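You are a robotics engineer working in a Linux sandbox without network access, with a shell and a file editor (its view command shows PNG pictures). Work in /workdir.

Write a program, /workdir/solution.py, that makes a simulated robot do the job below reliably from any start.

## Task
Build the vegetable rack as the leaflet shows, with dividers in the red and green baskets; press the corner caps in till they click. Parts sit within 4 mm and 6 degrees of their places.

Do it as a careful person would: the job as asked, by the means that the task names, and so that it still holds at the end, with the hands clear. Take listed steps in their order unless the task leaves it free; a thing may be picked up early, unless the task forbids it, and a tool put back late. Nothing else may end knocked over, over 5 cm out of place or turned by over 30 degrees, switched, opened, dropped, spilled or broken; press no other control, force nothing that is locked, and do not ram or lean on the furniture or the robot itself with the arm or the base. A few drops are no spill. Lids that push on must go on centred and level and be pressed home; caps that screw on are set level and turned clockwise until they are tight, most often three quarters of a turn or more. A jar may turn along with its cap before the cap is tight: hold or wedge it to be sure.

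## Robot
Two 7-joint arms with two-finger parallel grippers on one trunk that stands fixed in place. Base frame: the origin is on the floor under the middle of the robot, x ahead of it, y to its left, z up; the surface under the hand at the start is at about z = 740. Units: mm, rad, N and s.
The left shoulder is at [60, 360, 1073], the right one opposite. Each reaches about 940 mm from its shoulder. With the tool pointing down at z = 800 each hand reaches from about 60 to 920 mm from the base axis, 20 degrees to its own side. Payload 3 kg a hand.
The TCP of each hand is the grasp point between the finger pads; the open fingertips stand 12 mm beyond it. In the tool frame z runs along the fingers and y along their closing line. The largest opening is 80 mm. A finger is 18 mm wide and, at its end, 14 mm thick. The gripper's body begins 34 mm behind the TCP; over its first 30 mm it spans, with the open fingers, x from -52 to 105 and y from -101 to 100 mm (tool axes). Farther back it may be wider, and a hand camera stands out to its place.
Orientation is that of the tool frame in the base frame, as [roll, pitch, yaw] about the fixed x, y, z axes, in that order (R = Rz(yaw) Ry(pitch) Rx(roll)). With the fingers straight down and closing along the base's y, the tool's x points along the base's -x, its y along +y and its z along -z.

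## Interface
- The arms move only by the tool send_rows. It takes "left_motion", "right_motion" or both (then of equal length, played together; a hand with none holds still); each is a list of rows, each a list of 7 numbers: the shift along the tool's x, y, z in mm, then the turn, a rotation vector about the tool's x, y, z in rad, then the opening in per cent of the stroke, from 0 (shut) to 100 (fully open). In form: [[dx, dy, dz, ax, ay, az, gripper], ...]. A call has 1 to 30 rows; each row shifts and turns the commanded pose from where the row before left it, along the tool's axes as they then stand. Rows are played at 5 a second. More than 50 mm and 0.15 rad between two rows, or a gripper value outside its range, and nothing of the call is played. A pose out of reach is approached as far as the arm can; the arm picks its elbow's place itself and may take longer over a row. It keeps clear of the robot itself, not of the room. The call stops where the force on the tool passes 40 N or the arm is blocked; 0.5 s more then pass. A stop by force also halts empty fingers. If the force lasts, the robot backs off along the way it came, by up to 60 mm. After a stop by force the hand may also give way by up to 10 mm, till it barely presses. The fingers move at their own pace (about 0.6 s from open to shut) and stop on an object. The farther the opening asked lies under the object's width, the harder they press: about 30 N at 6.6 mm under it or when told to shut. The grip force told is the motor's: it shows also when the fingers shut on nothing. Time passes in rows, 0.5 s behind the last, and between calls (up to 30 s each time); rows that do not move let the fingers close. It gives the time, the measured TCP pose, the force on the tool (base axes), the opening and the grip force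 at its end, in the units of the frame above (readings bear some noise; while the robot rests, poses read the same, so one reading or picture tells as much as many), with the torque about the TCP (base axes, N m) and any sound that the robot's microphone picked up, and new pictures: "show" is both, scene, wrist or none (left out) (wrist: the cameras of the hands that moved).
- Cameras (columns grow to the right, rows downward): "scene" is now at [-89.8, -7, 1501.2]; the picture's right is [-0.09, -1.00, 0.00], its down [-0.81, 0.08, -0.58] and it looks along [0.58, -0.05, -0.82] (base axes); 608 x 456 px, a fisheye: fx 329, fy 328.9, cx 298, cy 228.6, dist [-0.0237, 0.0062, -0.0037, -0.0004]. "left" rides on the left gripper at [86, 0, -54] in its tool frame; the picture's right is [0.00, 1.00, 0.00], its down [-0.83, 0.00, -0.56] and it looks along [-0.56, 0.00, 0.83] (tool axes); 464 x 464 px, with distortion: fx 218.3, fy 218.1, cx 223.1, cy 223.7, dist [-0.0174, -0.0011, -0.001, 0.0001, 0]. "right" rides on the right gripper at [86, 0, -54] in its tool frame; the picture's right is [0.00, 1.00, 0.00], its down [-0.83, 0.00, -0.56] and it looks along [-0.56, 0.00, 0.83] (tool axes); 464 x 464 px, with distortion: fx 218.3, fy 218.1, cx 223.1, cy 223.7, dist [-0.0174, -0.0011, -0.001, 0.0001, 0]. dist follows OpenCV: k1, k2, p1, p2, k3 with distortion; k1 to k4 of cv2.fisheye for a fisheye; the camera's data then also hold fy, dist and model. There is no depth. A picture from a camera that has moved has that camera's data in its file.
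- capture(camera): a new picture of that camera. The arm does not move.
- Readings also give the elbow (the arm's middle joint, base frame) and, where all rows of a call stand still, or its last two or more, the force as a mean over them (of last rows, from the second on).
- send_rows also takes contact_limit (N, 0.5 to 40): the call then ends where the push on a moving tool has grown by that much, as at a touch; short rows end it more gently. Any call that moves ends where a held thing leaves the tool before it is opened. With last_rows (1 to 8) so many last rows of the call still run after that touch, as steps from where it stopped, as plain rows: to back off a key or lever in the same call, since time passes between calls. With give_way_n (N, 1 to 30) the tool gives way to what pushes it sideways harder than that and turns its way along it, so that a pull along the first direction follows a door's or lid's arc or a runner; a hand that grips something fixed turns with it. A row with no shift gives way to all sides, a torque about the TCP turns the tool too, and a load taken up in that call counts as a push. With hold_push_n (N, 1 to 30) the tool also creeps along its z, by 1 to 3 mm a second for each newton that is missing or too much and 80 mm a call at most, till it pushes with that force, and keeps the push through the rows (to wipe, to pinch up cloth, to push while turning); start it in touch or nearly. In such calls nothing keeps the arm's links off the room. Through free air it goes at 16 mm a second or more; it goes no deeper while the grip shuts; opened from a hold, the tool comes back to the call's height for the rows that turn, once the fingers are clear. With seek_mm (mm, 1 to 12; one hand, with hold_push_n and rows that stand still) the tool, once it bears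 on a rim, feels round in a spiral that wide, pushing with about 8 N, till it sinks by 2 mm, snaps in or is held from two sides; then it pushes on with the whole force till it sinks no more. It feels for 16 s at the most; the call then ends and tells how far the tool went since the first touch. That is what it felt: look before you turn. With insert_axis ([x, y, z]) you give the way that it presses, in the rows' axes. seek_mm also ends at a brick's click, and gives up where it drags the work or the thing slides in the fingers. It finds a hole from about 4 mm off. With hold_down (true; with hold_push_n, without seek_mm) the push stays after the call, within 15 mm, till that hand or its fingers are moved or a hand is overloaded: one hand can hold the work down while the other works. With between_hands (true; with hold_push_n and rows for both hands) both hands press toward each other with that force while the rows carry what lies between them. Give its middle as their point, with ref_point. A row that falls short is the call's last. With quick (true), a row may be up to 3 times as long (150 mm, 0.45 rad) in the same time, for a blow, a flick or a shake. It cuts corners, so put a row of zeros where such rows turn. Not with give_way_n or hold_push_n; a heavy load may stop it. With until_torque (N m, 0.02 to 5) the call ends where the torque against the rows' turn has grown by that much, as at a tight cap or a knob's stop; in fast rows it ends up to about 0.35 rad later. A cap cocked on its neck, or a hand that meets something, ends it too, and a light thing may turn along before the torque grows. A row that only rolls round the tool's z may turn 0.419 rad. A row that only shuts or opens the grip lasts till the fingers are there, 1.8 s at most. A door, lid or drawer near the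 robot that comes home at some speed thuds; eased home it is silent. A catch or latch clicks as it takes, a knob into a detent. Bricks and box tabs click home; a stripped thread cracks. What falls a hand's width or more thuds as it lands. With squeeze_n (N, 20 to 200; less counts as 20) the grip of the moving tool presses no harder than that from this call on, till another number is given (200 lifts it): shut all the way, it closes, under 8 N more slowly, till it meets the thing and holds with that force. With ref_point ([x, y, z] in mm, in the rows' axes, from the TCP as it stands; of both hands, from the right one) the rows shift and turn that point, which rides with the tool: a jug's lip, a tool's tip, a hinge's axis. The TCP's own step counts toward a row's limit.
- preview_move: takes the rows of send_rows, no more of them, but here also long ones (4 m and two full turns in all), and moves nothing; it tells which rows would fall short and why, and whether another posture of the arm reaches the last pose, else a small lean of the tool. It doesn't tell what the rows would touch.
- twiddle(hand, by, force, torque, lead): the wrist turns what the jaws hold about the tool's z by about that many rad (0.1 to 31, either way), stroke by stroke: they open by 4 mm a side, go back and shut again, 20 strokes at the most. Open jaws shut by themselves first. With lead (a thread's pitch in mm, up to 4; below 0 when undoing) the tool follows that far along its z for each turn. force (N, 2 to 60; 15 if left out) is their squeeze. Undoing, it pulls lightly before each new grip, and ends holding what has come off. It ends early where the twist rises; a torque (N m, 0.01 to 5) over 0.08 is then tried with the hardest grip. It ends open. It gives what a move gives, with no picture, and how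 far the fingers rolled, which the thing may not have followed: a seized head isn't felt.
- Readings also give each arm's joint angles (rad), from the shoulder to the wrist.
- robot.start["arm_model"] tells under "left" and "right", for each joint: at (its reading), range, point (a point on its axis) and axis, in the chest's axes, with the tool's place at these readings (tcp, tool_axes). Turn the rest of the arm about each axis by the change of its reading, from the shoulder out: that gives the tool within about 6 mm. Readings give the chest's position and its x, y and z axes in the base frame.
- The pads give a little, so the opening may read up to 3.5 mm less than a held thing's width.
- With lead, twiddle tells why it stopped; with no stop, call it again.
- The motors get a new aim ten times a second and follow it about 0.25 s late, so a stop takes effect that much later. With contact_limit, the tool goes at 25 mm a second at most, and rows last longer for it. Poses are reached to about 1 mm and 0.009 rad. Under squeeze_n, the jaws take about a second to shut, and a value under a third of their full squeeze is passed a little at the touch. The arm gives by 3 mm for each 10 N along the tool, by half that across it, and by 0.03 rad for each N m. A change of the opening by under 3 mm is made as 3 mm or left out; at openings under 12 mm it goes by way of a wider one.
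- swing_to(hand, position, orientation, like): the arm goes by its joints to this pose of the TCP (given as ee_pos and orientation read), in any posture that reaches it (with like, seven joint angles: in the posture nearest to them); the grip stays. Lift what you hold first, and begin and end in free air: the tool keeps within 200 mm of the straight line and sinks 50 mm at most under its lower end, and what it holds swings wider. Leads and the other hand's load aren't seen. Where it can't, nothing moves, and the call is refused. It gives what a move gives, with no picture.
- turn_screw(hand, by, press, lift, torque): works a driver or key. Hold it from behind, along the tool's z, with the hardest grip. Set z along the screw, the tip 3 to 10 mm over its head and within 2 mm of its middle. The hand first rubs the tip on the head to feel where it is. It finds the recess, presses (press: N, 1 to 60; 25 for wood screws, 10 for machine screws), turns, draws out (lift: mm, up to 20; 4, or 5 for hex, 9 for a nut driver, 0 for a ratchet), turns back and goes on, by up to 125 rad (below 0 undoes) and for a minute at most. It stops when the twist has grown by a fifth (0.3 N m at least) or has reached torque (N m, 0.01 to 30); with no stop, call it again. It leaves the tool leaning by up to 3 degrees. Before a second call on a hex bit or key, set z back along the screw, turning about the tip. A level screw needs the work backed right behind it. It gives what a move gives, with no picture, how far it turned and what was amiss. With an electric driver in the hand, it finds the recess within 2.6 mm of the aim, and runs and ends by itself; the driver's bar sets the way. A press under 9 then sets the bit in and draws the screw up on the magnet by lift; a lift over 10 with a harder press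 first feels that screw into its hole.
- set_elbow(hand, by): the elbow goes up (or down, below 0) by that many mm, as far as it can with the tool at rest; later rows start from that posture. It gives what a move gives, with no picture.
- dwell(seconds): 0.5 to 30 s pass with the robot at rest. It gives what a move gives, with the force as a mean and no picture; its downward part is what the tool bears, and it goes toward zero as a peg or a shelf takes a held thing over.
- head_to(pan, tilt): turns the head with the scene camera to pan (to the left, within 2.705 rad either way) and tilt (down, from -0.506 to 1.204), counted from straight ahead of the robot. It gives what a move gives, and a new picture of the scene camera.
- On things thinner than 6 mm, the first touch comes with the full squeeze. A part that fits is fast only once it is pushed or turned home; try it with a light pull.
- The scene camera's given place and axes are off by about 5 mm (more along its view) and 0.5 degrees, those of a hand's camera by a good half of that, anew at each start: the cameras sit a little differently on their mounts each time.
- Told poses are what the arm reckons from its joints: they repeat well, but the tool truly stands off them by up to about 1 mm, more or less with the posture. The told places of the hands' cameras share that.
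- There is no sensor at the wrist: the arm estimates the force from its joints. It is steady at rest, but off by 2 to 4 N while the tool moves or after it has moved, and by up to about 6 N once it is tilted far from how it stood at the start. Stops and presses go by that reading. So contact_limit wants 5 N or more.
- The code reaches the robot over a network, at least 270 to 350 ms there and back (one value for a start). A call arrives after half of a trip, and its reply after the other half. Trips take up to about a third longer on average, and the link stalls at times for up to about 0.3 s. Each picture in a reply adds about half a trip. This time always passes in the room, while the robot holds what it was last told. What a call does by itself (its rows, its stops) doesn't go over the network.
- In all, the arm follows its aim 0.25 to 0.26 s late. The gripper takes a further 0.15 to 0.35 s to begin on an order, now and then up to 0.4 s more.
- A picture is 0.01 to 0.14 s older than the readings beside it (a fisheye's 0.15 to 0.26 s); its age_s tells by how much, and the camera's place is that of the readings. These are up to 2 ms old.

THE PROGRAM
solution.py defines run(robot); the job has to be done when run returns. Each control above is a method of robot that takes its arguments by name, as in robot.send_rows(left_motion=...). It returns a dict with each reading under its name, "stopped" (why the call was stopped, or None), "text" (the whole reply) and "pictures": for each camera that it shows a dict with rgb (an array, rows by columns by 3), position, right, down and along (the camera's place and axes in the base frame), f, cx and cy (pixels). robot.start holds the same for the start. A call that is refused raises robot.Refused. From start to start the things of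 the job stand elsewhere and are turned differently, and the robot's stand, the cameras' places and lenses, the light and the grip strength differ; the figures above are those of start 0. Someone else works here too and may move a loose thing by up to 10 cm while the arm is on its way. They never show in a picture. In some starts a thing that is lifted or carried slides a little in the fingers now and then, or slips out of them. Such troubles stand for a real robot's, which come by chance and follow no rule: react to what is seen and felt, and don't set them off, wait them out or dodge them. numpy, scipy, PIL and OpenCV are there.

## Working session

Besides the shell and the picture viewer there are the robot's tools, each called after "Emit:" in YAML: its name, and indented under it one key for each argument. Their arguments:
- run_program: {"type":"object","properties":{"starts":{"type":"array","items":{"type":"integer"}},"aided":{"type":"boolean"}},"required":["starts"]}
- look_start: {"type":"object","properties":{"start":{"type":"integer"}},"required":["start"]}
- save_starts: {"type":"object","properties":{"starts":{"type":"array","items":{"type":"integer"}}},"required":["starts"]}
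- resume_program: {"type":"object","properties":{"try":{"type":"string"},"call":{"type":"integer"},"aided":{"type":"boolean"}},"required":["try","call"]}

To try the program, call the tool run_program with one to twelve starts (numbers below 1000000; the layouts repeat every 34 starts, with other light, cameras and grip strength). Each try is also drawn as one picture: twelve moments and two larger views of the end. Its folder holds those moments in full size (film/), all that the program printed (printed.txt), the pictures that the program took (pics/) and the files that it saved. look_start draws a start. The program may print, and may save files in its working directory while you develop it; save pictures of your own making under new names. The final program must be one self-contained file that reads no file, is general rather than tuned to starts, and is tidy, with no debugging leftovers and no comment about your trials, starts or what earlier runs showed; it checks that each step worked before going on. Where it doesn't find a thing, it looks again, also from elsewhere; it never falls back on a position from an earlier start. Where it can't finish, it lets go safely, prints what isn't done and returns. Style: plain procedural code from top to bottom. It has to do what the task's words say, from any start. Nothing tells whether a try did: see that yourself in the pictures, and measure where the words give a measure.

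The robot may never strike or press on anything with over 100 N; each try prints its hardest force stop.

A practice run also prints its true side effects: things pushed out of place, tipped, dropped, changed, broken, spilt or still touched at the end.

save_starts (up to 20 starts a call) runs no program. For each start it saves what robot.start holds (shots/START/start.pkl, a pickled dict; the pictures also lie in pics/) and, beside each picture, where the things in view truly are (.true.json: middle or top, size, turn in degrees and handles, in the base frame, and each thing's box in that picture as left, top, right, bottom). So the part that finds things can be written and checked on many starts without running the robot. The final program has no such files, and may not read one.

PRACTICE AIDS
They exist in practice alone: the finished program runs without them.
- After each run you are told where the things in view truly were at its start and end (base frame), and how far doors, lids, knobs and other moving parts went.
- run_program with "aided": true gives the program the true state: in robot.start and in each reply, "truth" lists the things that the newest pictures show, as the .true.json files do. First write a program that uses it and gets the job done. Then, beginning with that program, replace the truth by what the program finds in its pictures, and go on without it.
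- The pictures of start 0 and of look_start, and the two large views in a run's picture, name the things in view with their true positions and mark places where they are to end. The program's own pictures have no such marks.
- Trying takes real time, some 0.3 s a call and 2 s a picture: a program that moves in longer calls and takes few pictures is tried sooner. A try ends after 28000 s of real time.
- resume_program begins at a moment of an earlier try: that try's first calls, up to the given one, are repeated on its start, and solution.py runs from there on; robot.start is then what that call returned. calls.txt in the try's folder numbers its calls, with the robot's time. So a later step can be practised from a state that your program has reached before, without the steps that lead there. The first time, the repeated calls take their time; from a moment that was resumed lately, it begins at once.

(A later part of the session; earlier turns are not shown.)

```bash
cd /workdir/dev; cat d_survey.py e_plan.py
```

```text
# ---------------------------------------------------------------- knowing where the parts are

SURE = 0.55
LIKELY = 0.4
CLEAR_MATCH = dict(dict.fromkeys(BASKETS, 0.58), divider=0.7, post=0.63, cap=0.68)


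def parts_of(cell, kind):
    return [part for part in cell["parts"] if part["kind"] == kind]


def all_but(cell, part):
    return [other for other in cell["parts"] if other is not part]


def underside(kind, T):
    return apply(T, SHAPES[kind]["cloud"])[:, 2].min()


def around(centre, reach):
    return centre[0] - reach, centre[0] + reach, centre[1] - reach, centre[1] + reach


def is_propped(cell, kind, T):
    """Whether a part at T would touch something that stands on the table."""
    return rise_needed(padded(relief(cell), 5), carried(T[None], SHAPES[kind]["cloud"]))[0] > 0


def plausible(cell, views, kind, T):
    """Whether a further part could lie at T: on the table or against something on it, neither sunk nor afloat."""
    if not is_new(cell, kind, T) or kind in BASKETS and T[2, 2] < 0:
        return False
    if underside(kind, T) > BOARD + 4:
        return is_propped(cell, kind, T)
    rim = np.array([[*T[:2, 3], TABLE] + (SHAPES[kind]["radius"] + 12) * spin[:3, 0] for spin in SPINS])
    return underside(kind, T) > TABLE - 4 and on_colour(views, "wood", rim).mean() > 0.25


def is_new(cell, kind, T):
    return all(distance(T, part["pose"]) > 15 for part in parts_of(cell, kind))


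def missing(cell, kind):
    return KIT[kind] - len(parts_of(cell, kind))


def find(cell, views, kind, area, levels):
    """Add the parts of this kind that the views clearly show upright. Returns spots worth a closer look."""
    leads = []
    for T, quality in detect(views, kind, area, levels, cell["parts"], missing(cell, kind) + 1):
        log("FIND", kind, round(quality, 2), T[:3, 3], T[2, 2].round(2), plausible(cell, views, kind, T))
        if missing(cell, kind) and quality > LIKELY and plausible(cell, views, kind, T):
            if quality > CLEAR_MATCH[kind] and T[2, 2] > 0.98:
                cell["parts"].append(dict(kind=kind, pose=T, fitted=False, searched=False))
            else:
                leads.append(T[:3, 3])
    return leads


def views_round(cell, centre, height=170):
    """Pictures of a spot from three sides, each from where the hand can come lowest."""
    hand = "left" if centre[1] > 0 else "right"
    bearing, maps, views = np.arctan2(*(centre - shoulder(hand))[1::-1]), obstacles(cell), []
    for side in (-1.0, 0.0, 1.0):
        poses = np.array([pose(centre, (bearing + side + yaw) * Z) @ hanging([-back, 0, height])
                          for back, yaw in grid((45, 100), (0, -0.3, 0.3))])
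        rises = np.maximum(rise_to_clear(maps, hand, poses), 0) // 25
        views.append(look_from(cell, hand, poses[rises.argmin()], centre))
    return views


def best_match(cell, views, kind, spot, reach, guesses=()):
    """The best match for a further part of this kind within reach of the spot."""
    top, others = max(rims(cell)), cell["parts"]
    levels = {BOARD} if kind in BASKETS else {TABLE, BOARD, min(rims(cell)) - BASKET_FLOOR, top - BASKET_FLOOR,
                                              dict(divider=HOLDER_TOP, post=top - 18, cap=top - 12)[kind]}
    rest = [blanked(view, parts_of(cell, kind)) for view in views]
    matches = detect(rest, kind, around(spot, reach), list(levels), others, 2)
    matches += [(T, quality - 0.05 * (not is_propped(cell, kind, T)))
                for T, quality in detect_tumbled(rest, kind, around(spot, reach), top + 130, others, guesses)]
    log("NOTE search", kind, spot, [(round(q, 2), M[:3, 3], M[2, 2].round(2), plausible(cell, views, kind, M)) for M, q in sorted(matches, key=quality_of)[::-1][:3]])
    return max([(None, 0)] + [match for match in matches if plausible(cell, views, kind, match[0])], key=quality_of)


def search(cell, kind, leads):
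    """Find a missing part, looking first round the leads and then all over the table."""
    x, y = parts_of(cell, "red")[0]["pose"][:2, 3]
    spots = sorted(grid((x - 190, x + 20), (y + 290, y, y - 290)),
                   key=lambda spot: np.linalg.norm(spot - [*leads, (x, y)][0][:2]))
    heights, best = padded(relief(cell), 15), (None, SURE)
    for spot in [*leads, *spots]:
        spot = np.array([*spot[:2], np.clip(heights[map_cells(spot)] - 70, BOARD, max(rims(cell)))])
        T, quality = best_match(cell, views_round(cell, spot), kind, spot, 165)
        if quality > SURE and (kind == "cap" or np.linalg.norm(T[:3, 3] - 20 * Z - spot) > 50):
            views = views_round(cell, T[:3, 3] - 20 * Z, 110 if kind == "cap" else 170)
            T, quality = best_match(cell, views, kind, T[:3, 3], 50, [T])
        best = max(best, (T, quality), key=quality_of)
        if quality > CLEAR_MATCH[kind]:
            break
    if best[0] is None:
        raise Failure(f"a {NAMES[kind]} can't be found")
    log("NOTE found", kind, round(best[1], 2), best[0][:3, 3], best[0][2, 2].round(2), check(kind, best[0]))
    cell["parts"].append(dict(kind=kind, pose=best[0], fitted=False, searched=True))


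def shift_rack(cell, basket, T):
    """Note that this basket of the rack, and so all of the rack, stands at T."""
    turn = (heading(T) - heading(basket["pose"]) + np.pi / 2) % np.pi - np.pi / 2
    change = pose([*T[:2, 3], 0], turn * Z) @ pose(-basket["pose"][:3, 3] * [1, 1, 0])
    for part in cell["parts"]:
        if part["fitted"]:
            part["pose"] = change @ part["pose"]


def find_rack(cell):
    """Look again where the rack stands, by its top basket."""
    top = max((part for part in cell["parts"] if part["fitted"] and part["kind"] in BASKETS),
              key=lambda part: part["pose"][2, 3])
    centre, kind = top["pose"][:3, 3], top["kind"]
    views, others = views_round(cell, centre - 30 * Z), all_but(cell, top)
    matches = [settle(views, kind, top["pose"], 6, others)]
    if matches[0][1] < CLEAR_MATCH[kind] + 0.1:
        matches += detect(views, kind, around(centre, 130), [centre[2] - RESTS[kind][0][0][2, 3]], others, 1)
    T, quality = max(matches, key=quality_of)
    log("NOTE rack", round(quality, 2), T[:3, 3] - centre, check(kind, T))
    if quality < LIKELY:
        raise Failure("the rack doesn't stand as it should")
    shift_rack(cell, top, T)


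def find_baskets(cell):
    """Rough places of the baskets, from the head's camera."""
    for pan, tilt in ((0.0, 0.9), (0.15, 0.75), (-0.15, 1.05)):
        cell["reading"] = cell["robot"].head_to(pan=pan, tilt=tilt)
        scene = make_view(cell["reading"]["pictures"]["scene"])
        matches = [detect([scene], kind, (300, 950, -600, 600), [BOARD], (), 1) for kind in BASKETS]
        if matches[0]:
            cell["fixtures"] = backdrop(scene, matches[0][0][0][:3, 3])
            return [dict(kind=kind, pose=T, fitted=kind == "red", searched=False)
                    for kind, match in zip(BASKETS, matches) for T, _ in match]
    raise Failure("the red basket can't be found")


def calibrate_hand(cell, hand, red):
    """Look at the red basket from three sides to learn how this hand's camera sits. Returns the views."""
    side, views, fits = SIDES[hand], [], []
    for offset, yaw in (([-70, 50 * side, 210], 0), ([0, 0, 80], 0), ([0, 15 * side, 95], -side * np.pi / 2)):
        centre = red["pose"][:3, 3]
        views.append(look_from(cell, hand, hanging(centre + offset, yaw), centre))
        T, quality = fit(views[-1:], "red", red["pose"], [15, 15, 6, 0.015, 0.015, 0.04])
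        if quality < SURE:
            T, quality = max([(T, quality), *detect(views[-1:], "red", around(centre, 130), [BOARD], (), 1)],
                             key=quality_of)
        log("CAL", hand, round(quality, 2), T[:3, 3])
        if quality < LIKELY:
            raise Hitch("the red basket isn't where it seemed to be")
        red["pose"] = T
        fits.append(T)
    mount, red["pose"] = calibrate(views, fits)
    cell["mounts"][hand] = cell["mounts"][hand] @ mount
    return [dict(view, camera=view["camera"] @ mount) for view in views]


def note_holders(cell):
    """Map the holders: one under each standing post and divider, and a cap's ring beyond each outer post."""
    middle = parts_of(cell, "red")[0]["pose"][1, 3]
    holders = [dict(part) for part in parts_of(cell, "post") + parts_of(cell, "divider")
               if abs(part["pose"][2, 2]) > 0.98]
    for x, y in [holder["pose"][:2, 3] for holder in holders if abs(holder["pose"][1, 3] - middle) > 180]:
        holders.append(dict(kind="cap", pose=pose([x, y + np.sign(y - middle) * CAP_RING_OFFSET, BOARD + 12])))
    for holder in holders:
        holder["pose"] = pose(holder["pose"][:3, 3], heading(holder["pose"]) * Z)
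        add_to_map(cell["fixtures"], apply(holder["pose"], HOLDERS[holder["kind"]]))
    cell["holders"] = holders


def survey(cell):
    """Find the kit's parts and their holders."""
    for hand in SIDES:
        park(cell, hand)
    cell["parts"] = find_baskets(cell)
    red, views = cell["parts"][0], []
    for hand, side in SIDES.items():
        views += calibrate_hand(cell, hand, red)
        for back, out, up, lean in ((200, 130, 210, 0.3), (200, 330, 210, 0.3), (110, 300, 230, 0.1)):
            spot = red["pose"][:3, 3] + [-back, out * side, up]
            views.append(look_from(cell, hand, hanging(spot, 0, lean), spot - 270 * Z))
    x, y = red["pose"][:2, 3]
    areas = dict.fromkeys(list(KIT)[1:], (200, x + 150, y - 480, y + 480))
    areas.update({basket["kind"]: around(basket["pose"][:3, 3], 30) for basket in cell["parts"][1:]})
    cell["parts"] = [red]
    leads = {kind: find(cell, views, kind, area, [BOARD, TABLE] if kind == "cap" else [BOARD])
             for kind, area in areas.items()}
    for kind, spots in leads.items():
        while missing(cell, kind):
            search(cell, kind, [spot for spot in spots if is_new(cell, kind, pose(spot))])
    note_holders(cell)


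# ---------------------------------------------------------------- choosing a grip

# How high a carried part is kept above things: high enough for it to slide in the jaws, where the arm's reach allows.
HOVERS = (46, 40, 34, 28)

# turns: those that leave the part as it was.  grips: tool poses in its frame, each with a cost.
# opening and width: of the jaws round it and on it.  slant: the most that their line may slope.
# lookout: the height for a last look before gripping.  depth: how far it goes into its seat.
# slips: how far it may come to lie off its grip, along and about the level line between the jaws,
# their closing line and the way down; the likeliest case first.
HANDLING = dict.fromkeys(BASKETS, dict(
    turns=HALF_TURNS, opening=32, width=(1, 6), slant=0.2, lookout=100, depth=18,
    slips=[[5, 2, 8, 0.02, 0.04, 0.015], [5, 2, 32, 0.02, 0.12, 0.015]],
    grips=[(hanging([x, WALL[1], z], yaw, lean), abs(x) / 14 + (z + 24) / 5)
           for x, z, yaw, lean in grid((-58, -20, 0, 20, 58), (-24, -14), (0, np.pi), span(0.3, 0.075))]
    + [(hanging([WALL[0], y, -18], yaw, lean), 6)
       for y, yaw, lean in grid((-20, 0, 20), (-np.pi / 2, np.pi / 2), span(0.3, 0.075))]))
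HANDLING["divider"] = dict(
    turns=HALF_TURNS + [DOWN @ turn for turn in HALF_TURNS],
    opening=24, width=(1.5, 6), slant=0.2, lookout=64, depth=46,
    slips=[[2, 3, 2, 0.02, 0.03, 0.02], [3, 3, 35, 0.02, 0.03, 0.02], [5, 3, 8, 0.02, 0.12, 0.02]],
    grips=[(hanging([x, 0, z + 7 * abs(lean)], 0, lean), abs(x) / 8 + (z - 7) / 1.5)
           for x, z, lean in grid(span(25, 25), (7, 12, 19), span(0.45, 0.075))])
HANDLING["post"] = dict(
    turns=SPINS + [DOWN @ spin for spin in SPINS], opening=44, width=(12, 25), slant=0.2, lookout=55, depth=18,
    slips=[[2.4, 2, 2.4, 0.02, 0.04, 1e-4], [4, 2, 30, 0.02, 0.1, 1e-4], [5, 3, 8, 0.02, 0.2, 1e-4]],
    grips=[(hanging(z * Z, 0, lean), (z - 19) / 1.5) for z in (19, 24) for lean in span(0.9, 0.15)])
HANDLING["cap"] = dict(
    turns=SPINS, opening=37, width=(19, 27), slant=0.2, lookout=35, depth=12,
    slips=[[5, 3, 10, 0.02, 0.25, 1e-4]],
    grips=[(hanging((2 + 10 * np.cos(lean) + 9 * abs(np.sin(lean))) * Z, 0, lean) @ pose(-2 * Z), 0)
           for lean in span(1.5, 0.15)]
    + [(hanging(5 * Z, 0, side * lean) @ pose(-7 * Z), 10) for side, lean in grid((-1, 1), (1.1, 1.3, 1.55))])

# A post that has fallen over may also be taken from its side, with the fingertips, anywhere along its length.
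FALLEN_POST = dict(HANDLING["post"], opening=31, grips=HANDLING["post"]["grips"] + [
    (hanging(z * Z, 0, lean) @ pose(-short * Z), short + abs(z - 20) / 5 + 8 * (0.7 < lean < 1.3))
    for z, short, lean in grid((-26, -18, -9, 0, 9, 15, 20, 26, 40), (6, 8.5), span(1.5, 0.15))
    if abs(lean) > 0.5 and (48 - z) * np.cos(lean) < 27])

# Grips to pass a part on to the other hand: a flat divider across its edges, an upturned cap by its pin.
# shown: how the part is turned when the hands meet.
PASSING = dict(
    divider=dict(HANDLING["divider"], opening=80, width=(50, 60), slant=1.1, lookout=45, depth=18,
                 slips=[[3, 2, 2, 0.03, 0.03, 0.02]], shown=[np.eye(4)],
                 grips=[(pose([x, 10.5, 0], np.pi / 2 * X) @ pose(turn=np.pi * Z), (x + 50) / 4) for x in (-50, -36)]),
    cap=dict(HANDLING["cap"], opening=34, width=(10, 16), grips=[(pose(-14 * Z), 0)],
             shown=[pose(turn=side * np.pi / 2 * X) for side in (-1, 1)]))

# Places for the shut fingers, behind a part that they are to push along x: low, or high enough to clear a ring.
SWEEPING = dict(turns=[np.eye(4)], opening=0, slant=0.2, grips=[
    (hanging([-gap, 0, z + 9 * abs(np.sin(lean))], yaw, lean) @ pose(-12 * Z), z)
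    for gap, z, yaw, lean in grid((15, 21, 32), (1.5, 7, 12, 17), span(np.pi, np.pi / 2)[1:], span(0.6, 0.15))])


def clearances(heights):
    """For the fingers, the hand and the forearm: the map padded by several margins, and the cost of each's breach."""
    floored = np.maximum(heights, BOARD)
    return [[(padded(heights, margin), cost) for margin, cost in ((0, np.inf), (4, 2), (7, 1))],
            [(padded(floored, margin), cost) for margin, cost in ((0, np.inf), (3, 20), (9, 2), (18, 1))],
            [(padded(floored, margin), cost) for margin, cost in ((55, np.inf), (68, 2), (80, 1))]]


def grip_costs(cell, hand, how, kind, T, maps, headroom, ruled_out=()):
    """For a part at T: how awkward each of its turns and grips is for this arm (infinite if impossible)."""
    poses = np.array([T @ turn @ grip for turn in how["turns"] for grip, _ in how["grips"]])
    _, bearing, _, roll, *lean = about_shoulder(hand, poses).T
    tilt = np.hypot(*lean)
    strain = np.maximum(*[abs(stretch(hand, shifted(poses, rise * Z)) - 468) for rise in (0, headroom)])
    costs = (tilt / 0.35) ** 2 + ((roll + 0.4) / 2.2) ** 4 + (np.maximum(strain - 205, 0) / 22) ** 2 + bearing ** 2
    costs[(tilt > 1.6) | (strain > 248) | (abs(roll + 0.8) > 2.7) | (abs(poses[:, 2, 1]) > how["slant"])] = np.inf
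    costs[np.isin(np.arange(len(costs)) % len(how["grips"]), ruled_out)] = np.inf
    for failed in cell["failed"][hand]:
        apart = np.linalg.norm((poses - failed)[:, :3] * [30, 30, 30, 1], axis=(1, 2))
        costs += 200 / (1 + apart) ** 1.7
    viable = np.flatnonzero(np.isfinite(costs))
    if len(viable):
        fingers = finger_cloud(how["opening"])
        fingers = carried(poses[viable], fingers[abs(fingers[:, 1]) > 0.55 * how["opening"]])
        if how is not PASSING["divider"]:
            costs[viable[fingers[..., 2].min(1) < min(underside(kind, T), BOARD) + 1]] = np.inf
        clouds = fingers, carried(poses[viable], HAND_CLOUD), forearm_points(hand, poses[viable])
        for points, margins in zip(clouds, maps):
            for heights, cost in margins:
                costs[viable[rise_needed(heights, points) > 0]] += cost
    return costs.reshape(len(how["turns"]), -1)


def seat_pose(seat):
    return seat["base"]["pose"] @ seat["local"]


def spot_seat(T):
    """A place to set a part down at that is no part of the rack."""
    return dict(base=dict(kind=None, pose=T), local=np.eye(4))


def all_plans(cell, parts, seats, liking, how):
    """For each hand, part and seat the least awkward way; liking adds to the cost of a part and a seat."""
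    kind, before, plans = parts[0]["kind"], clearances(relief(cell)), []
    after = clearances(relief(cell, parts[0])) if len(parts) == 1 else before
    for hand in [hand for hand in SIDES if hand != cell["waiting"]]:
        picks = [grip_costs(cell, hand, how, kind, part["pose"], before, how["lookout"]) for part in parts]
        ruled_out = np.flatnonzero(np.isinf(picks).all(axis=(0, 1)))
        places = [grip_costs(cell, hand, how, kind, seat_pose(seat), after, how["depth"] + HOVERS[-1], ruled_out)
                  for seat in seats]
        for (part, pick), (seat, place) in itertools.product(zip(parts, picks), zip(seats, places)):
            costs = pick.min(0) + place.min(0) + [cost for _, cost in how["grips"]]
            costs += distance(part["pose"], seat_pose(seat)) / 150
            n = costs.argmin()
            taken, placed = how["turns"][pick[:, n].argmin()], how["turns"][place[:, n].argmin()]
            grip = taken @ how["grips"][n][0]
            plans.append(dict(cost=costs[n] + 0.6 * (hand != cell["busy"]) + liking(part, seat), hand=hand, how=how,
                              part=part, seat=seat, grip=grip, held=inverse(grip), turn=placed @ inverse(taken)))
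    return plans


def best_plan(*arguments):
    return min(all_plans(*arguments), key=lambda plan: plan["cost"])


def tool_poses(plan):
    """Where the tool takes hold of the part, and where it lets go."""
    return plan["part"]["pose"] @ plan["grip"], seat_pose(plan["seat"]) @ plan["turn"] @ plan["grip"]


def carrying_way(cell, plan, start, goal):
    """Poses that carry the part from start to a place above the tool's goal."""
    aboves = np.array([shifted(goal, (plan["how"]["depth"] + hover) * Z) for hover in HOVERS])
    n = np.maximum(stretch(plan["hand"], aboves), EASY_STRETCH - 5).argmin()
    return route(cell, plan["hand"], start, aboves[n], plan["part"], shifted(plan["held"], (HOVERS[n] - 22) * Z))


def thinned(way):
    """Enough of a route's poses to stand for it in a preview."""
    return way[1:-2:len(way) // 11 + 1] + way[-2:]


def falls_short(cell, hand, poses):
    rows = rows_through([tool_pose(cell, hand), *poses], 40, step=2000.0, turn=2.0)
    return "fall short" in cell["robot"].preview_move(**{hand + "_motion": rows})["text"]


def first_shortfall(cell, plan):
    """The first of the plan's two tool poses that the arm can't get to, or None."""
    hand, (pick, place), poses = plan["hand"], tool_poses(plan), []
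    for way, goal in ((route(cell, hand, tool_pose(cell, hand), shifted(pick, plan["how"]["lookout"] * Z)), pick),
                      (carrying_way(cell, plan, pick, place), place)):
        poses += thinned(way) + [goal]
        if falls_short(cell, hand, poses):
            log("PREVIEW", len(poses))
            return goal
    return None


def no_liking(part, seat):
    return 0


def handling(parts):
    fallen = all(part["kind"] == "post" and abs(part["pose"][2, 2]) < 0.9 for part in parts)
    return FALLEN_POST if fallen else HANDLING[parts[0]["kind"]]


def choose(cell, parts, seats, liking=no_liking, how=None):
    """The best plan that the arm can really follow, or None."""
    for _ in range(12 if parts and seats else 0):
        plan = best_plan(cell, parts, seats, liking, how or handling(parts))
        log("PLAN", plan["part"]["kind"], plan["hand"], round(plan["cost"], 1), plan["part"]["pose"][:3, 3], seat_pose(plan["seat"])[:3, 3], about_shoulder(plan["hand"], np.array(tool_poses(plan)))[:, 3:].ravel(), plan["grip"][:3, 3])
        if not np.isfinite(plan["cost"]):
            break
        make_room(cell, plan["hand"])
        if first_shortfall(cell, plan) is None:
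            return plan
        park(cell, plan["hand"])
        shortfall = first_shortfall(cell, plan)
        if shortfall is None:
            return plan
        cell["failed"][plan["hand"]].append(shortfall)
    return None
```

```bash
cd /workdir/dev; cat f_job.py z_debug.py mc.py tp.py
```

```text
# ---------------------------------------------------------------- moving one part

def holds(cell, plan):
    least, most = plan["how"]["width"]
    return cell["opening"][plan["hand"]] == 0 and least < jaw_width(cell, plan["hand"]) < most


def pick_up(cell, plan):
    """Look closely at the part, and take hold of it where it is now."""
    hand, how, part = plan["hand"], plan["how"], plan["part"]
    kind = part["kind"]
    cell["busy"], cell["opening"][hand] = hand, how["opening"]
    travel(cell, hand, shifted(tool_poses(plan)[0], how["lookout"] * Z))
    T, quality = settle([look(cell, hand)], kind, part["pose"], 6, all_but(cell, part))
    log("PRE", kind, round(quality, 2), T[:3, 3] - part["pose"][:3, 3], check(kind, T))
    if quality > SURE:
        part["pose"] = T
    elif quality < 0.3 or not part["searched"]:
        raise Hitch(f"the {NAMES[kind]} wasn't seen where it had been")
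    plan["origin"], goal = part["pose"], tool_poses(plan)[0]
    follow(cell, hand, [shifted(goal, (how["lookout"] - 10) * Z), goal], 5.0, contact_limit=9)
    if distance(tool_pose(cell, hand), goal) > 4:
        lift(cell, hand, 5)
        follow(cell, hand, [goal], 5.0, contact_limit=11)
    if distance(tool_pose(cell, hand), goal) < 4:
        set_jaws(cell, hand, 0)
    if not holds(cell, plan):
        log("NOTE missed", distance(tool_pose(cell, hand), goal), jaw_width(cell, hand))
        cell["failed"][hand].append(goal)
        raise Hitch(f"the {NAMES[kind]} wasn't gripped")


def take_aim(cell, plan):
    """With the part above its seat: measure how it lies in the hand and where the rack stands."""
    part, base, view = plan["part"], plan["seat"]["base"], look(cell, plan["hand"])
    kind, expected, closing = part["kind"], view["tool"] @ plan["held"], view["tool"][:3, 1]
    if not holds(cell, plan):
        raise Hitch(f"the {NAMES[kind]} slipped out")
    level = unit(np.cross(Z, closing))
    axes, part["pose"], bar = np.column_stack([level, closing, np.cross(level, closing)]), expected, LIKELY
    for slip in plan["how"]["slips"]:
        T, quality = fit([view], kind, expected, slip, (), axes)
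        if quality > bar:
            part["pose"] = T
        bar = max(bar, 0.65, quality + 0.15)
        if bar > 0.95:
            break
    log("HELD", kind, round(max(bar - .15, 0), 2), (inverse(view["tool"]) @ part["pose"] - plan["held"])[:3, 3], turn_of(inverse(view["tool"]) @ part["pose"] @ inverse(plan["held"])), check(kind, part["pose"]))
    plan["held"] = inverse(view["tool"]) @ part["pose"]
    if base["kind"] in BASKETS and kind not in BASKETS:
        T, quality = fit([view], base["kind"], base["pose"], [6, 6, 2, 0.008, 0.008, 0.03], all_but(cell, base))
        log("RACK", base["kind"], round(quality, 2), T[:3, 3] - base["pose"][:3, 3], round(heading(T) - heading(base["pose"]), 3), check(base["kind"], T))
        if quality < 0.5:
            raise Hitch("the rack wasn't seen where it had been")
        shift_rack(cell, base, T)


def tool_over(plan, height):
    """The tool's pose that has the held part this high above its seat."""
    return shifted(seat_pose(plan["seat"]), height * Z) @ plan["turn"] @ inverse(plan["held"])


def height_left(cell, plan):
    return (tool_pose(cell, plan["hand"]) @ plan["held"] - seat_pose(plan["seat"]))[2, 3]


def carry(cell, plan):
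    follow(cell, plan["hand"], carrying_way(cell, plan, tool_pose(cell, plan["hand"]), tool_over(plan, 0)))


def feel_for_hole(cell, hand):
    """With the held part resting on its seat's rim: feel round till it sinks in."""
    down = -tool_pose(cell, hand)[2, :3]
    with contextlib.suppress(Hitch):
        play(cell, hand, [[0] * 7] * 5, hold_push_n=9, seek_mm=7, insert_axis=down.tolist())


def insert(cell, plan):
    """Carry the held part to its seat and push it home.

    If it meets the rim, the hole is felt for; if that fails too, the grip is trusted in place of the picture.
    """
    hand, part, depth = plan["hand"], plan["part"], plan["how"]["depth"]
    carry(cell, plan)
    for feel, trust_grip in ((False, False), (True, False), (True, True), (True, False)):
        aim = tool_over(plan, 0)
        take_aim(cell, plan)
        if distance(aim, tool_over(plan, 0)) > 5:
            follow(cell, hand, [tool_over(plan, depth + 16)])
            take_aim(cell, plan)
        if trust_grip:
            plan["held"] = inverse(plan["grip"])
        follow(cell, hand, [tool_over(plan, max(depth + 12, height_left(cell, plan) * trust_grip))], 15.0)
        touched = follow(cell, hand, [tool_over(plan, -9)], 4.0, contact_limit=8)
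        if feel and touched and height_left(cell, plan) > depth - 7:
            log("NOTE feel", height_left(cell, plan).round(1))
            feel_for_hole(cell, hand)
        left = height_left(cell, plan)
        log("DOWN", part["kind"], feel, touched, left.round(1))
        if left < depth - 7 and (touched or left > -7):
            if plan["seat"]["base"]["kind"] and (left > 2.5 or part["kind"] == "cap"):
                lift(cell, hand, -max(left, 0) - 9, 3.0, contact_limit=18)
                log("PUSH", height_left(cell, plan).round(1), cell["clicks"])
            part["pose"] = seat_pose(plan["seat"]) @ plan["turn"]
            return
        lift(cell, hand, max(depth - left, 0) + 16)
    raise Hitch(f"the {NAMES[part['kind']]} won't go in")


def let_go(cell, plan):
    set_jaws(cell, plan["hand"], plan["how"]["opening"])
    lift(cell, plan["hand"], 50)


def press_cap(cell, hand, cap):
    """Press a cap with the tips of the shut fingers until it clicks."""
    clicks, above = cell["clicks"], tool_pose(cell, hand)
    set_jaws(cell, hand, 0)
    follow(cell, hand, [shifted(above, cap["pose"][:3, 3] + 28 * Z - apply(above, 10 * Z))])
    for force in (20, 32):
        if cell["clicks"] == clicks:
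            lift(cell, hand, -27, 3.0, contact_limit=force)
            lift(cell, hand, 12)
    follow(cell, hand, [above])
    log("NOTE pressed", cell["clicks"] - clicks)


def look_across(cell, hand, T):
    """A picture of an upright divider's face."""
    poses = np.array([hanging(T[:3, 3] + 75 * Z, heading(T) + side * np.pi / 2) for side in (-1, 1)])
    return look_from(cell, hand, poses[abs(about_shoulder(hand, poses)[:, 3] + 0.4).argmin()], T[:3, 3])


def sits_home(cell, views, part):
    T, agreement = fit(views, part["kind"], part["pose"], [3, 3, 8, 0.03, 0.03, 0.02], all_but(cell, part))
    off = inverse(part["pose"]) @ T
    log("HOME", part["kind"], round(agreement, 2), off[:3, 3], turn_of(off), check(part["kind"], T))
    enough = 0.75 if part["kind"] == "divider" else 0.5
    return agreement > enough and abs(off[2, 3]) < 3.5 and np.hypot(*off[:2, 3]) < 6 and off[2, 2] > np.cos(0.08)


def deliver(cell, plan):
    """Put the held part in its seat, let go, and see that a part of the rack sits as it should."""
    hand, part, seat, clicks = plan["hand"], plan["part"], plan["seat"], cell["clicks"]
    insert(cell, plan)
    let_go(cell, plan)
    if seat["base"]["kind"]:
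        if part["kind"] == "cap" and cell["clicks"] == clicks:
            press_cap(cell, hand, part)
        view = look_across(cell, hand, part["pose"]) if part["kind"] == "divider" else look(cell, hand)
        if not (sits_home(cell, [view], part)
                or sits_home(cell, views_round(cell, part["pose"][:3, 3] - 20 * Z), part)):
            raise Hitch(f"the {NAMES[part['kind']]} doesn't sit in its place")
        part["fitted"] = seat["filled"] = True


def find_again(cell, part, spot):
    """Find the rack and a part that has got away. As that may stand anywhere, the arms keep higher meanwhile."""
    cell["parts"], cell["allowance"] = all_but(cell, part), 10 if part["kind"] == "cap" else 70
    persist(find_rack, cell)
    persist(search, cell, part["kind"], [spot])
    cell["allowance"] = 0


def recover(cell, plan):
    """After a hitch: set down what the hand still holds, and find the rack and the part anew."""
    hand, part = plan["hand"], plan["part"]
    spot = part["pose"][:3, 3]
    if "blocked" in (cell["reading"]["stopped"] or ""):
        cell["failed"][hand] += [tool_poses(plan)[holds(cell, plan)]] * 10
    if holds(cell, plan):
        cell["failed"][hand].append(tool_poses(plan)[1])
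        spot = plan["origin"][:3, 3]
        try:
            insert(cell, dict(plan, seat=spot_seat(plan["origin"]), turn=np.eye(4)))
        except Hitch:
            if holds(cell, plan):
                lift(cell, hand, TABLE - tool_pose(cell, hand)[2, 3], 5.0, contact_limit=8)
    if cell["opening"][hand] == 0:
        spot = (tool_pose(cell, hand) @ plan["held"])[:3, 3]
    with contextlib.suppress(Hitch):
        let_go(cell, plan)
    find_again(cell, part, spot)


def transfer(cell, parts, seats, liking=no_liking):
    """Bring one of the parts into one of the seats. Returns whether there was a way to."""
    plan = choose(cell, parts, seats, liking)
    if plan:
        try:
            pick_up(cell, plan)
            deliver(cell, plan)
        except Hitch as hitch:
            log("HITCH", hitch)
            recover(cell, plan)
            raise
    return bool(plan)


def persist(action, *arguments):
    """Do the action, beginning again after each hitch."""
    for _ in range(14):
        try:
            return action(*arguments)
        except Hitch as hitch:
            print(f"Trying again, as {hitch}.")
    raise Failure("a step keeps going wrong")


# ---------------------------------------------------------------- parts that lie awkwardly

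def stands(cell, kind):
    """Free places to stand a part at: for a basket beside the rack, else a holder; a cap also fits a post's ring."""
    if kind in BASKETS:
        rack, heights = parts_of(cell, "red")[0]["pose"], padded(relief(cell, parts_of(cell, kind)[0]), 8)
        poses = [shifted(rack, [x, y, BOARD + BASKET_HEIGHT - RED_RIM])
                 for x, y in grid((-15, 15), (-330, -270, 270, 330))]
        return [spot_seat(T) for T in poses if heights[map_cells(apply(T, SHAPES[kind]["cloud"]))].max() < BOARD]
    heights, poses = padded(relief(cell), 0), []
    for holder in cell["holders"]:
        top = apply(holder["pose"], HOLDERS[holder["kind"]])
        if heights[map_cells(top)].max() < top[0, 2] + 3:
            if holder["kind"] == kind:
                poses.append(holder["pose"])
            elif (holder["kind"], kind) == ("post", "cap"):
                poses.append(pose([*holder["pose"][:2, 3], RING_TOP]))
    return [spot_seat(T) for T in poses]


def clearings(cell, kind):
    """Open places on the board to lay a post or a cap down at, turned various ways."""
    rack, heights, rests = parts_of(cell, "red")[0]["pose"], padded(relief(cell), 14), RESTS[kind][1]
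    poses = [shifted(rest, [*(rack[:2, 3] + spot), BOARD])
             for spot in grid((-170, -85, 0), (-355, -250, 250, 355)) for rest in rests[::len(rests) // 4]]
    return [spot_seat(T) for T in poses if heights[map_cells(apply(T, SHAPES[kind]["cloud"]))].max() < BOARD]


def rate_stops(cell, kind, stops, seats):
    """Note at each place to set a part down at how awkward the way on from there to a seat is."""
    parts = [dict(kind=kind, pose=seat_pose(stop)) for stop in stops]
    plans = all_plans(cell, parts, seats, no_liking, HANDLING[kind]) if stops else []
    for stop, part in zip(stops, parts):
        stop["onward"] = 10 + min(60, *(plan["cost"] for plan in plans if plan["part"] is part))
    return stops


def way_on(part, seat):
    return seat.get("onward", 0)


def regrip(cell, parts, seats):
    """Stand a part down on the way, so that another grip gets it to a seat."""
    kind = parts[0]["kind"]
    return transfer(cell, parts, rate_stops(cell, kind, stands(cell, kind), seats), way_on)


def lay_open(cell, parts, seats):
    """Lay a fallen part down in the open, where a better grip gets at it."""
    kind = parts[0]["kind"]
    stops = rate_stops(cell, kind, clearings(cell, kind), seats + stands(cell, kind))
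    return transfer(cell, parts, [stop for stop in stops if stop["onward"] < 50], way_on)


def hand_over(cell, parts, seats):
    """Pick up a flat divider or an upturned cap, and pass it to the other hand, which takes it to a seat."""
    kind, middle = parts[0]["kind"], parts_of(cell, "red")[0]["pose"][1, 3]
    meetings = [spot_seat(pose([x, middle, z], yaw * Z) @ shown)
                for x, z, yaw in grid((420, 500), (1020, 1180), span(0.4, 0.4)) for shown in PASSING[kind]["shown"]]
    plan = giving = choose(cell, parts, meetings, how=PASSING[kind])
    if not giving:
        return False
    giver, part, stops = giving["hand"], giving["part"], rate_stops(cell, kind, stands(cell, kind), seats)
    try:
        pick_up(cell, giving)
        carry(cell, giving)
        follow(cell, giver, [tool_over(giving, 0)])
        part["pose"], cell["waiting"] = tool_pose(cell, giver) @ giving["held"], giver
        taking = choose(cell, [part], seats + stops, way_on)
        if not taking:
            raise Hitch(f"the other hand can't take the {kind}")
        pick_up(cell, taking)
        plan = taking
        set_jaws(cell, giver, giving["how"]["opening"])
        follow(cell, giver, [tool_pose(cell, giver) @ pose(-110 * Z)])
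        cell["waiting"], plan["origin"] = None, seat_pose([*stops, plan["seat"]][0])
        park(cell, giver)
        deliver(cell, plan)
    except Hitch as hitch:
        log("HITCH", hitch)
        if cell["waiting"] and plan is giving:
            set_jaws(cell, other_hand(giver), 40)
            park(cell, other_hand(giver))
        cell["waiting"] = None
        recover(cell, plan)
        raise
    return True


def clear_round(cell, parts, seats, bar=np.inf):
    """Move a standing part that keeps the hand from these parts to an empty holder farther off."""
    goals = seats + stands(cell, parts[0]["kind"])
    for other in loose(cell, "divider") + loose(cell, "post") + loose(cell, "cap"):
        apart, without = gap(other["pose"], parts), dict(cell, parts=all_but(cell, other))
        if 0 < apart < 170 and best_plan(without, parts, goals, no_liking, handling(parts))["cost"] < bar:
            stops = [stop for stop in stands(cell, other["kind"]) if gap(seat_pose(stop), parts) > apart + 30]
            if transfer(cell, [other], stops, lambda _, stop: -gap(seat_pose(stop), parts) / 15):
                return True
    return False


def openness(heights, level, enough):
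    """A map of how far each spot is from anything that rises above the level."""
    return np.minimum(MAP_CELL * cv2.distanceTransform(np.uint8(heights < level), cv2.DIST_L2, 3), enough)


def pick_cost(cell, part, maps):
    how = handling([part])
    return min(grip_costs(cell, hand, how, part["kind"], part["pose"], maps, how["lookout"]).min() for hand in SIDES)


def pushes(cell, part):
    """The ways that the part is free to be pushed, each with how far, and a cost for where it ends."""
    rest, cloud = relief(cell, part), apply(part["pose"], SHAPES[part["kind"]]["cloud"])
< truncated lines 326-327 >
...om = openness(rest, floor + 25, 130) + openness(rest, floor + 5, 45)
    for spin in SPINS:
        blocked = rise_needed(rest, cloud + np.arange(10, 90, 10)[:, None, None] * spin[:3, 0]) > 4
        length = 10 * np.append(blocked, True).argmax()
        if length >= 20:
            end = shifted(part["pose"], length * spin[:3, 0])
            overhang = np.maximum(abs(end[:2, 3] - rack + [75, 0]) - [135, 360], 0).sum()
            awkward = min(pick_cost(cell, dict(part, pose=end), maps), 30)
            yield spin, length, awkward + overhang / 2 - room[map_cells(end[:3, 3])] / 3


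def sweeps(cell, part):
    """The hands and tool paths that can push the part, with the shift that it gets; the most useful first."""
    kind, middle, rest = part["kind"], part["pose"][:3, 3], relief(cell, part)
    cloud, maps, options = apply(part["pose"], SHAPES[kind]["cloud"]), clearances(relief(cell)), []
    for (spin, length, outcome), hand in itertools.product(pushes(cell, part), SIDES):
        way = spin[:3, 0]
        rear = shifted(spin, [*(middle + way * ((cloud - middle) @ way).min())[:2], cloud[:, 2].min()])
        costs = grip_costs(cell, hand, SWEEPING, kind, rear, maps, 0)[0] + outcome
        options += [(cost + z, hand, length * way, rear @ grip) for cost, (grip, z) in zip(costs, SWEEPING["grips"])
                    if np.isfinite(cost) and z < 0.7 * np.ptp(cloud[:, 2])]
    fingers, body = padded(rest, 0), padded(np.maximum(rest, BOARD), 3)
    for _, hand, shift, start in sorted(options, key=lambda option: option[0]):
        path = np.array([shifted(start, share * (shift + 12 * unit(shift))) for share in np.linspace(0, 1, 8)])
        if max(rise_needed(fingers, carried(path, finger_cloud(0))).max(),
               rise_needed(body, carried(path, HAND_CLOUD)).max()) < 0:
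            yield hand, path, shift


def sweep(cell, parts, seats):
    """Push a part that no grip gets at into the open, with the shut fingers."""
    for hand, path, shift in itertools.islice(sweeps(cell, parts[0]), 60):
        approach = route(cell, hand, tool_pose(cell, hand), shifted(path[0], 35 * Z))
        if falls_short(cell, hand, [*thinned(approach), path[0], path[-1]]):
            continue
        log("NOTE sweep", hand, shift, path[0][:3, 3], path[0][:3, 2])
        make_room(cell, hand)
        cell["opening"][hand] = 0
        cell["failed"][hand].append(path[0])
        follow(cell, hand, approach[1:])
        with contextlib.suppress(Hitch):
            if not follow(cell, hand, [path[0]], 5.0, contact_limit=9):
                follow(cell, hand, [path[-1]], 5.0, contact_limit=9)
            lift(cell, hand, 50)
        find_again(cell, parts[0], parts[0]["pose"][:3, 3] + shift)
        return True
    return False


def boxed_in(cell):
    """The caps that the finished rack would make hard to get at, each with the cost of taking it now and then."""
    heights = cell["fixtures"].copy()
    tower = box_points(box(-116, 116, -71, 71, 0, RACK_TOP - RED_RIM), 3.0)
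    add_to_map(heights, apply(parts_of(cell, "red")[0]["pose"], tower))
    maps = [clearances(each) for each in (cell["fixtures"], relief(cell), heights)]
    costs = [(cap, *(pick_cost(cell, cap, margins) for margins in maps)) for cap in loose(cell, "cap")]
    return [(cap, now, then) for cap, at_best, now, then in costs if then > at_best + 2]


def make_way(cell, last_chance):
    """Move a cap that the rack would box in to the farthest empty ring, once that is easy or can't wait."""
    rack, boxed = parts_of(cell, "red")[0]["pose"], boxed_in(cell)
    rings = [ring for ring in stands(cell, "cap") if distance(seat_pose(ring), rack) > 240]
    caps, bar = [cap for cap, now, then in boxed if now < then], 50 if last_chance else 16
    if last_chance and any(clear_round(cell, [cap], rings, min(costs)) for cap, *costs in boxed if min(costs) > 8):
        make_way(cell, last_chance)
    elif caps and rings and best_plan(cell, caps, rings, no_liking, HANDLING["cap"])["cost"] < bar:
        transfer(cell, caps, rings, lambda cap, ring: -distance(seat_pose(ring), rack) / 15)


# ---------------------------------------------------------------- the leaflet's steps

STEPS = (("divider", "red"), ("post", "red"), ("yellow", "red"), ("post", "yellow"),
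         ("green", "yellow"), ("divider", "green"), ("cap", "green"))


def seats_on(basket, kind):
    if kind in BASKETS:
        places = [pose((POST_BODY + BASKET_HEIGHT) * Z)]
    elif kind == "divider":
        places = [pose([x, 0, DIVIDER_HALF[2] - BASKET_FLOOR], np.pi / 2 * Z) for x in SLOTS]
    else:
        places = [pose([x, y, POST_BODY / 2 if kind == "post" else 0]) for x, y in SOCKETS]
    return [dict(base=basket, local=place, filled=False) for place in places]


def loose(cell, kind):
    return [part for part in parts_of(cell, kind) if not part["fitted"]]


def gap(T, parts, default=0):
    return min([distance(T, part["pose"]) for part in parts], default=default)


def fit_one(cell, kind, seats, caps_matter):
    """Fill one of the seats: with a part that has strayed, else with one that is in a stray's way, else with any.

    Seats next to a stray or a cap that would be boxed in are filled last.
    """
    parts, caps = loose(cell, kind), [cap for cap, *_ in boxed_in(cell)] if caps_matter else []
    strays = [part for part in parts if part["searched"]]
    beside = [part for part in parts if not part["searched"] and gap(part["pose"], strays, np.inf) < 140]

    def liking(part, seat):
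        hemmed_in = caps if part["searched"] else caps + strays
        return (gap(part["pose"], hemmed_in) - gap(seat_pose(seat), hemmed_in)) / 15

    direct = functools.partial(transfer, liking=liking)
    ways = [direct] + [regrip] * (kind != "divider") + [lay_open] * (kind in ("post", "cap"))
    ways += [hand_over] * (kind in PASSING)
    options = [*itertools.product(ways, [strays]), (direct, beside), (clear_round, strays), (sweep, strays),
               *itertools.product(ways + [sweep], [parts])]
    if not any(chosen and way(cell, chosen, seats) for way, chosen in options):
        raise Failure(f"no grip gets a {NAMES[kind]} to its place")
    if not any(seat["filled"] for seat in seats):
        raise Hitch(f"the {NAMES[kind]} needs a new grip")


def do_step(cell, kind, carrier):
    seats, caps_matter = seats_on(parts_of(cell, carrier)[0], kind), (kind, carrier) == ("post", "red")
    while seats:
        persist(fit_one, cell, kind, seats, caps_matter)
        seats = [seat for seat in seats if not seat["filled"]]
        if caps_matter:
            persist(make_way, cell, len(seats) < 2)


def run(robot):
    cell = dict(robot=robot, reading=robot.start, parts=[], holders=[], clicks=0, busy=None, waiting=None, allowance=0,
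                fixtures=np.full(MAP_SIZE, 1020, np.float32), opening=dict.fromkeys(SIDES, 80),
                mounts=dict.fromkeys(SIDES, np.eye(4)), failed={hand: [] for hand in SIDES})
    steps = list(STEPS)
    try:
        persist(survey, cell)
        _pickle.dump({k: v for k, v in cell.items() if k in ("mounts", "parts", "holders")} | dict(fixtures=cell["fixtures"].astype(np.int16)), open("survey.pkl", "wb"))
        while steps:
            do_step(cell, *steps[0])
            steps.pop(0)
        print(f"The rack is built; {cell['clicks']} clicks were heard.")
    except (Failure, robot.Refused) as trouble:
        left_over = ", ".join(f"{NAMES[kind]}{'s' * (kind not in BASKETS)} on the {NAMES[carrier]}"
                              for kind, carrier in steps)
        print(f"Stopped, as {trouble}. Not done: {left_over}.")
    for hand in SIDES:
        try:
            park(cell, hand)
        except (Hitch, robot.Refused) as trouble:
            print(f"The {hand} arm isn't parked, as {trouble}.")


# ======== development only ========
import pickle as _pickle, time as _time
_LOG = open('log.txt', 'w'); _REC = []
def log(*a): print(*a, file=_LOG, flush=True)
np.set_printoptions(precision=2, suppress=True, linewidth=200)
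_TRUTH = [None]
def check(kind, T):
    things = [t for t in _TRUTH[0] or [] if kind in t['name']]
    if not things: return ''
    c = apply(T, [0, 0, -25 if kind in BASKETS else 1.5 if kind == 'cap' else 0])
    t = min(things, key=lambda t: np.linalg.norm(c - t['centre']))
    return f"| err {c - t['centre']} tilt {np.degrees(np.arccos(min(1, abs(T[2, 2])))):.0f}/{t['tilt']}"
class _Spy:
    def __init__(s, robot): s.r = robot; s.start = robot.start; s.Refused = robot.Refused; s.n = 0; s.last = robot.start
    def __getattr__(s, name):
        def call(**k):
            r = getattr(s.r, name)(**k); s.n += 1
            h = 'left' if 'left_motion' in k else 'right' if 'right_motion' in k else k.get('hand')
            extra = [l[:160] for l in r['text'].split('\n') if not l.startswith(('left_', 'right_', 'time', 'chest', 'head', 'truth', 'left joints', 'right joints', 'pictures'))]
            if 'left_ee_pos' in r: s.last = r
            if name == 'send_rows':
                log(s.n, h[0], len(k[h + '_motion']), k.get('contact_limit', ''), 't', r['time'], r[h + '_ee_pos'], r[h + '_orientation'], 'F', r[h + '_ft_force'], 'w', r[h + '_gripper_width'], 'q', np.array(r[h + '_joint angles']), *extra)
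            elif name != 'preview_move': log(s.n, name, k.get('camera', ''), *extra[:2])
            if r.get('pictures'): _TRUTH[0] = r.get('truth')
            for c in r.get('pictures', {}):
                _REC.append(dict(tag='', n=s.n, cam=c, truth=r.get('truth'), **{a: b for a, b in s.last.items() if a.startswith(('left_', 'right_'))}))
                _pickle.dump(_REC, open('rec.pkl', 'wb'))
            return r
        return call
_run = run
def run(robot):
    t = _time.time()
    try: _run(_Spy(robot))
    finally: log('cpu', _time.process_time(), 'real', _time.time() - t)
# offline: can a part that has fallen anywhere be got into its seat?
from tp import *
import tp,sys,time
kind=sys.argv[1]; runs=open('/tmp/runs17.txt').read().split()
trail=[]
def transfer(cell,parts,seats,liking=no_liking):
    if not(parts and seats): return False
    p=best_plan(cell,parts,seats,liking,handling(parts))
    if not np.isfinite(p['cost']): return False
    T=seat_pose(p['seat']); trail.append(('' if p['part'].get('searched') else 'o')+p['part']['kind'][0]+('seat' if p['seat']['base']['kind'] else 'stand' if abs(T[2,2])>.9 else 'lay')+'%.0f'%(p['cost']-liking(p['part'],p['seat'])))
    p['part']['pose']=T@p['turn'];p['part']['fitted']=p['seat']['filled']=p['seat']['base']['kind'] is not None
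    return True
def sweep(cell,parts,seats):
    for hand,path,shift in itertools.islice(sweeps(cell,parts[0]),1):
        trail.append('sweep%.0f'%np.linalg.norm(shift)); parts[0]['pose']=shifted(parts[0]['pose'],shift); cell['failed'][hand].append(path[0]); return True
    return False
def hand_over(cell,parts,seats):
    k=parts[0]['kind']; maps=clearances(relief(cell)); p=parts[0]
    c=min(grip_costs(cell,h,PASSING[k],k,p['pose'],maps,45).min() for h in SIDES)
    if not np.isfinite(c): return False
    trail.append('pass%.0f'%c); p['pose']=seat_pose(seats[0]); p['fitted']=seats[0]['filled']=True; return True
tp.transfer=transfer; tp.sweep=sweep; tp.hand_over=hand_over; tp.print=lambda *a:None
def case(seed):
    rng=np.random.default_rng(seed); run=runs[rng.integers(len(runs))]; cell=load(run); rack=parts_of(cell,'red')[0]['pose'][:3,3]
    step=rng.choice([i for i,s in enumerate(STEPS) if s[0]==kind]); n=rng.integers(len(seats_on(cell['parts'][0],kind)))
    for i,(k,carrier) in enumerate(STEPS[:step+1]):
        ps=sorted(loose(cell,k),key=lambda p:distance(p['pose'],pose(rack))+rng.uniform(0,40)); seats=seats_on(parts_of(cell,carrier)[0],k); rng.shuffle(seats)
        for p,s in list(zip(ps,seats))[:n if i==step else 9]: p['pose']=seat_pose(s); p['fitted']=s['filled']=True
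    seats=[s for s in seats if not s['filled']]; part=ps[n]; H=padded(relief(cell,part),0); a=part['pose'][:2,3]; b=seat_pose(seats[0])[:2,3]
    for _ in range(3000):
        xy=a+(b-a)*rng.uniform(0,1)+rng.normal(size=2)*45; rests=RESTS[kind][rng.choice([1,1,2]) if kind=='cap' else 1]
        T=shifted(rests[rng.integers(len(rests))],[*xy,BOARD])
        if abs(xy[1]-rack[1])>405 or not -245<xy[0]-rack[0]<75: continue
        if rise_needed(H,carried(T[None],SHAPES[kind]['cloud']))[0]<2.1: break
    part['pose']=T; part['searched']=True
    return run,cell,part,seats,step,n
if __name__=='__main__':
  for seed in [int(a) for a in sys.argv[2:]]:
    run,cell,part,seats,step,n=case(seed); T=part['pose']; rack=parts_of(cell,'red')[0]['pose'][:3,3]; trail.clear(); t=time.time()
    try:
        while not part['fitted']:
            persist(fit_one,cell,kind,seats,False); seats=[s for s in seats if not s['filled']]
            if not seats: break
        res='ok' if part['fitted'] else 'skipped'
    except Failure as e: res='FAIL'
    print(seed,res,'L%d'%(int(run.split('start')[1])%34),'step',step,n,(T[:2,3]-rack[:2]).round(),'%.0f'%np.degrees(np.arctan2(T[1,2],T[0,2])),*trail,'%.0fs'%(time.time()-t),flush=True)
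from tl import *
for f in ('c_arms.py','d_survey.py','e_plan.py','f_job.py'): exec(open('/workdir/dev/'+f).read())
log=lambda *a: None
def load(run):
    S=pickle.load(open(run+'/survey.pkl','rb')); S['fixtures']=S['fixtures'].astype(np.float32); S.update(failed=dict(left=[],right=[]),busy=None,waiting=None,allowance=0)
    S['fixtures'][(S['fixtures']>760)&(S['fixtures']<774)]=0; note_holders(S)
    for p in S['parts']: p.setdefault('searched',False)
    return S
def why(cell,hand,kind,T,headroom,n=6,how=None):
    how=how or HANDLING[kind]; maps=clearances(relief(cell))
    poses=np.array([T@t@g for t in how['turns'] for g,_ in how['grips']])
    _,b,_,roll,*lean=about_shoulder(hand,poses).T; tilt=np.hypot(*lean)
    st=np.maximum(*[abs(stretch(hand,shifted(poses,r*Z))-468) for r in(0,headroom)])
    ok=(tilt<1.6)&(abs(roll+.8)<2.7)&(abs(poses[:,2,1])<how['slant'])
    f=carried(poses,finger_cloud(how['opening']))
    V=np.column_stack([st-244,underside(kind,T)+1-f[...,2].min(1),rise_needed(maps[0][0][0],f),rise_needed(maps[1][0][0],carried(poses,HAND_CLOUD)),rise_needed(maps[2][0][0],forearm_points(hand,poses))])
    order=np.argsort(np.maximum(V,0).sum(1)+1000*~ok+tilt)
    for i in order[:n]: print(hand,ok[i],'turn',i//len(how['grips']),'grip',i%len(how['grips']),'roll %.2f'%roll[i],'lean',np.array(lean)[:,i],'strain/floor/fing/hand/arm',V[i].round(1))
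def showmap(cell):
    h=relief(cell); im=cv2.applyColorMap(np.clip((h-740)/300*255,0,255).astype(np.uint8),cv2.COLORMAP_JET)[::-1,::-1,::-1]
    return np.ascontiguousarray(im)
def events(run,tag,kind):
    """(log line, record) of each tagged look"""
    R={r['n']:r for r in records(run)}; n=None; out=[]
    for l in open(run+'/log.txt'):
        w=l.split()
        if w and w[0].isdigit() and w[1]=='capture': n=int(w[0])
        if w[:2]==[tag,kind]: out.append((l.strip(),R[n]))
    return out
```

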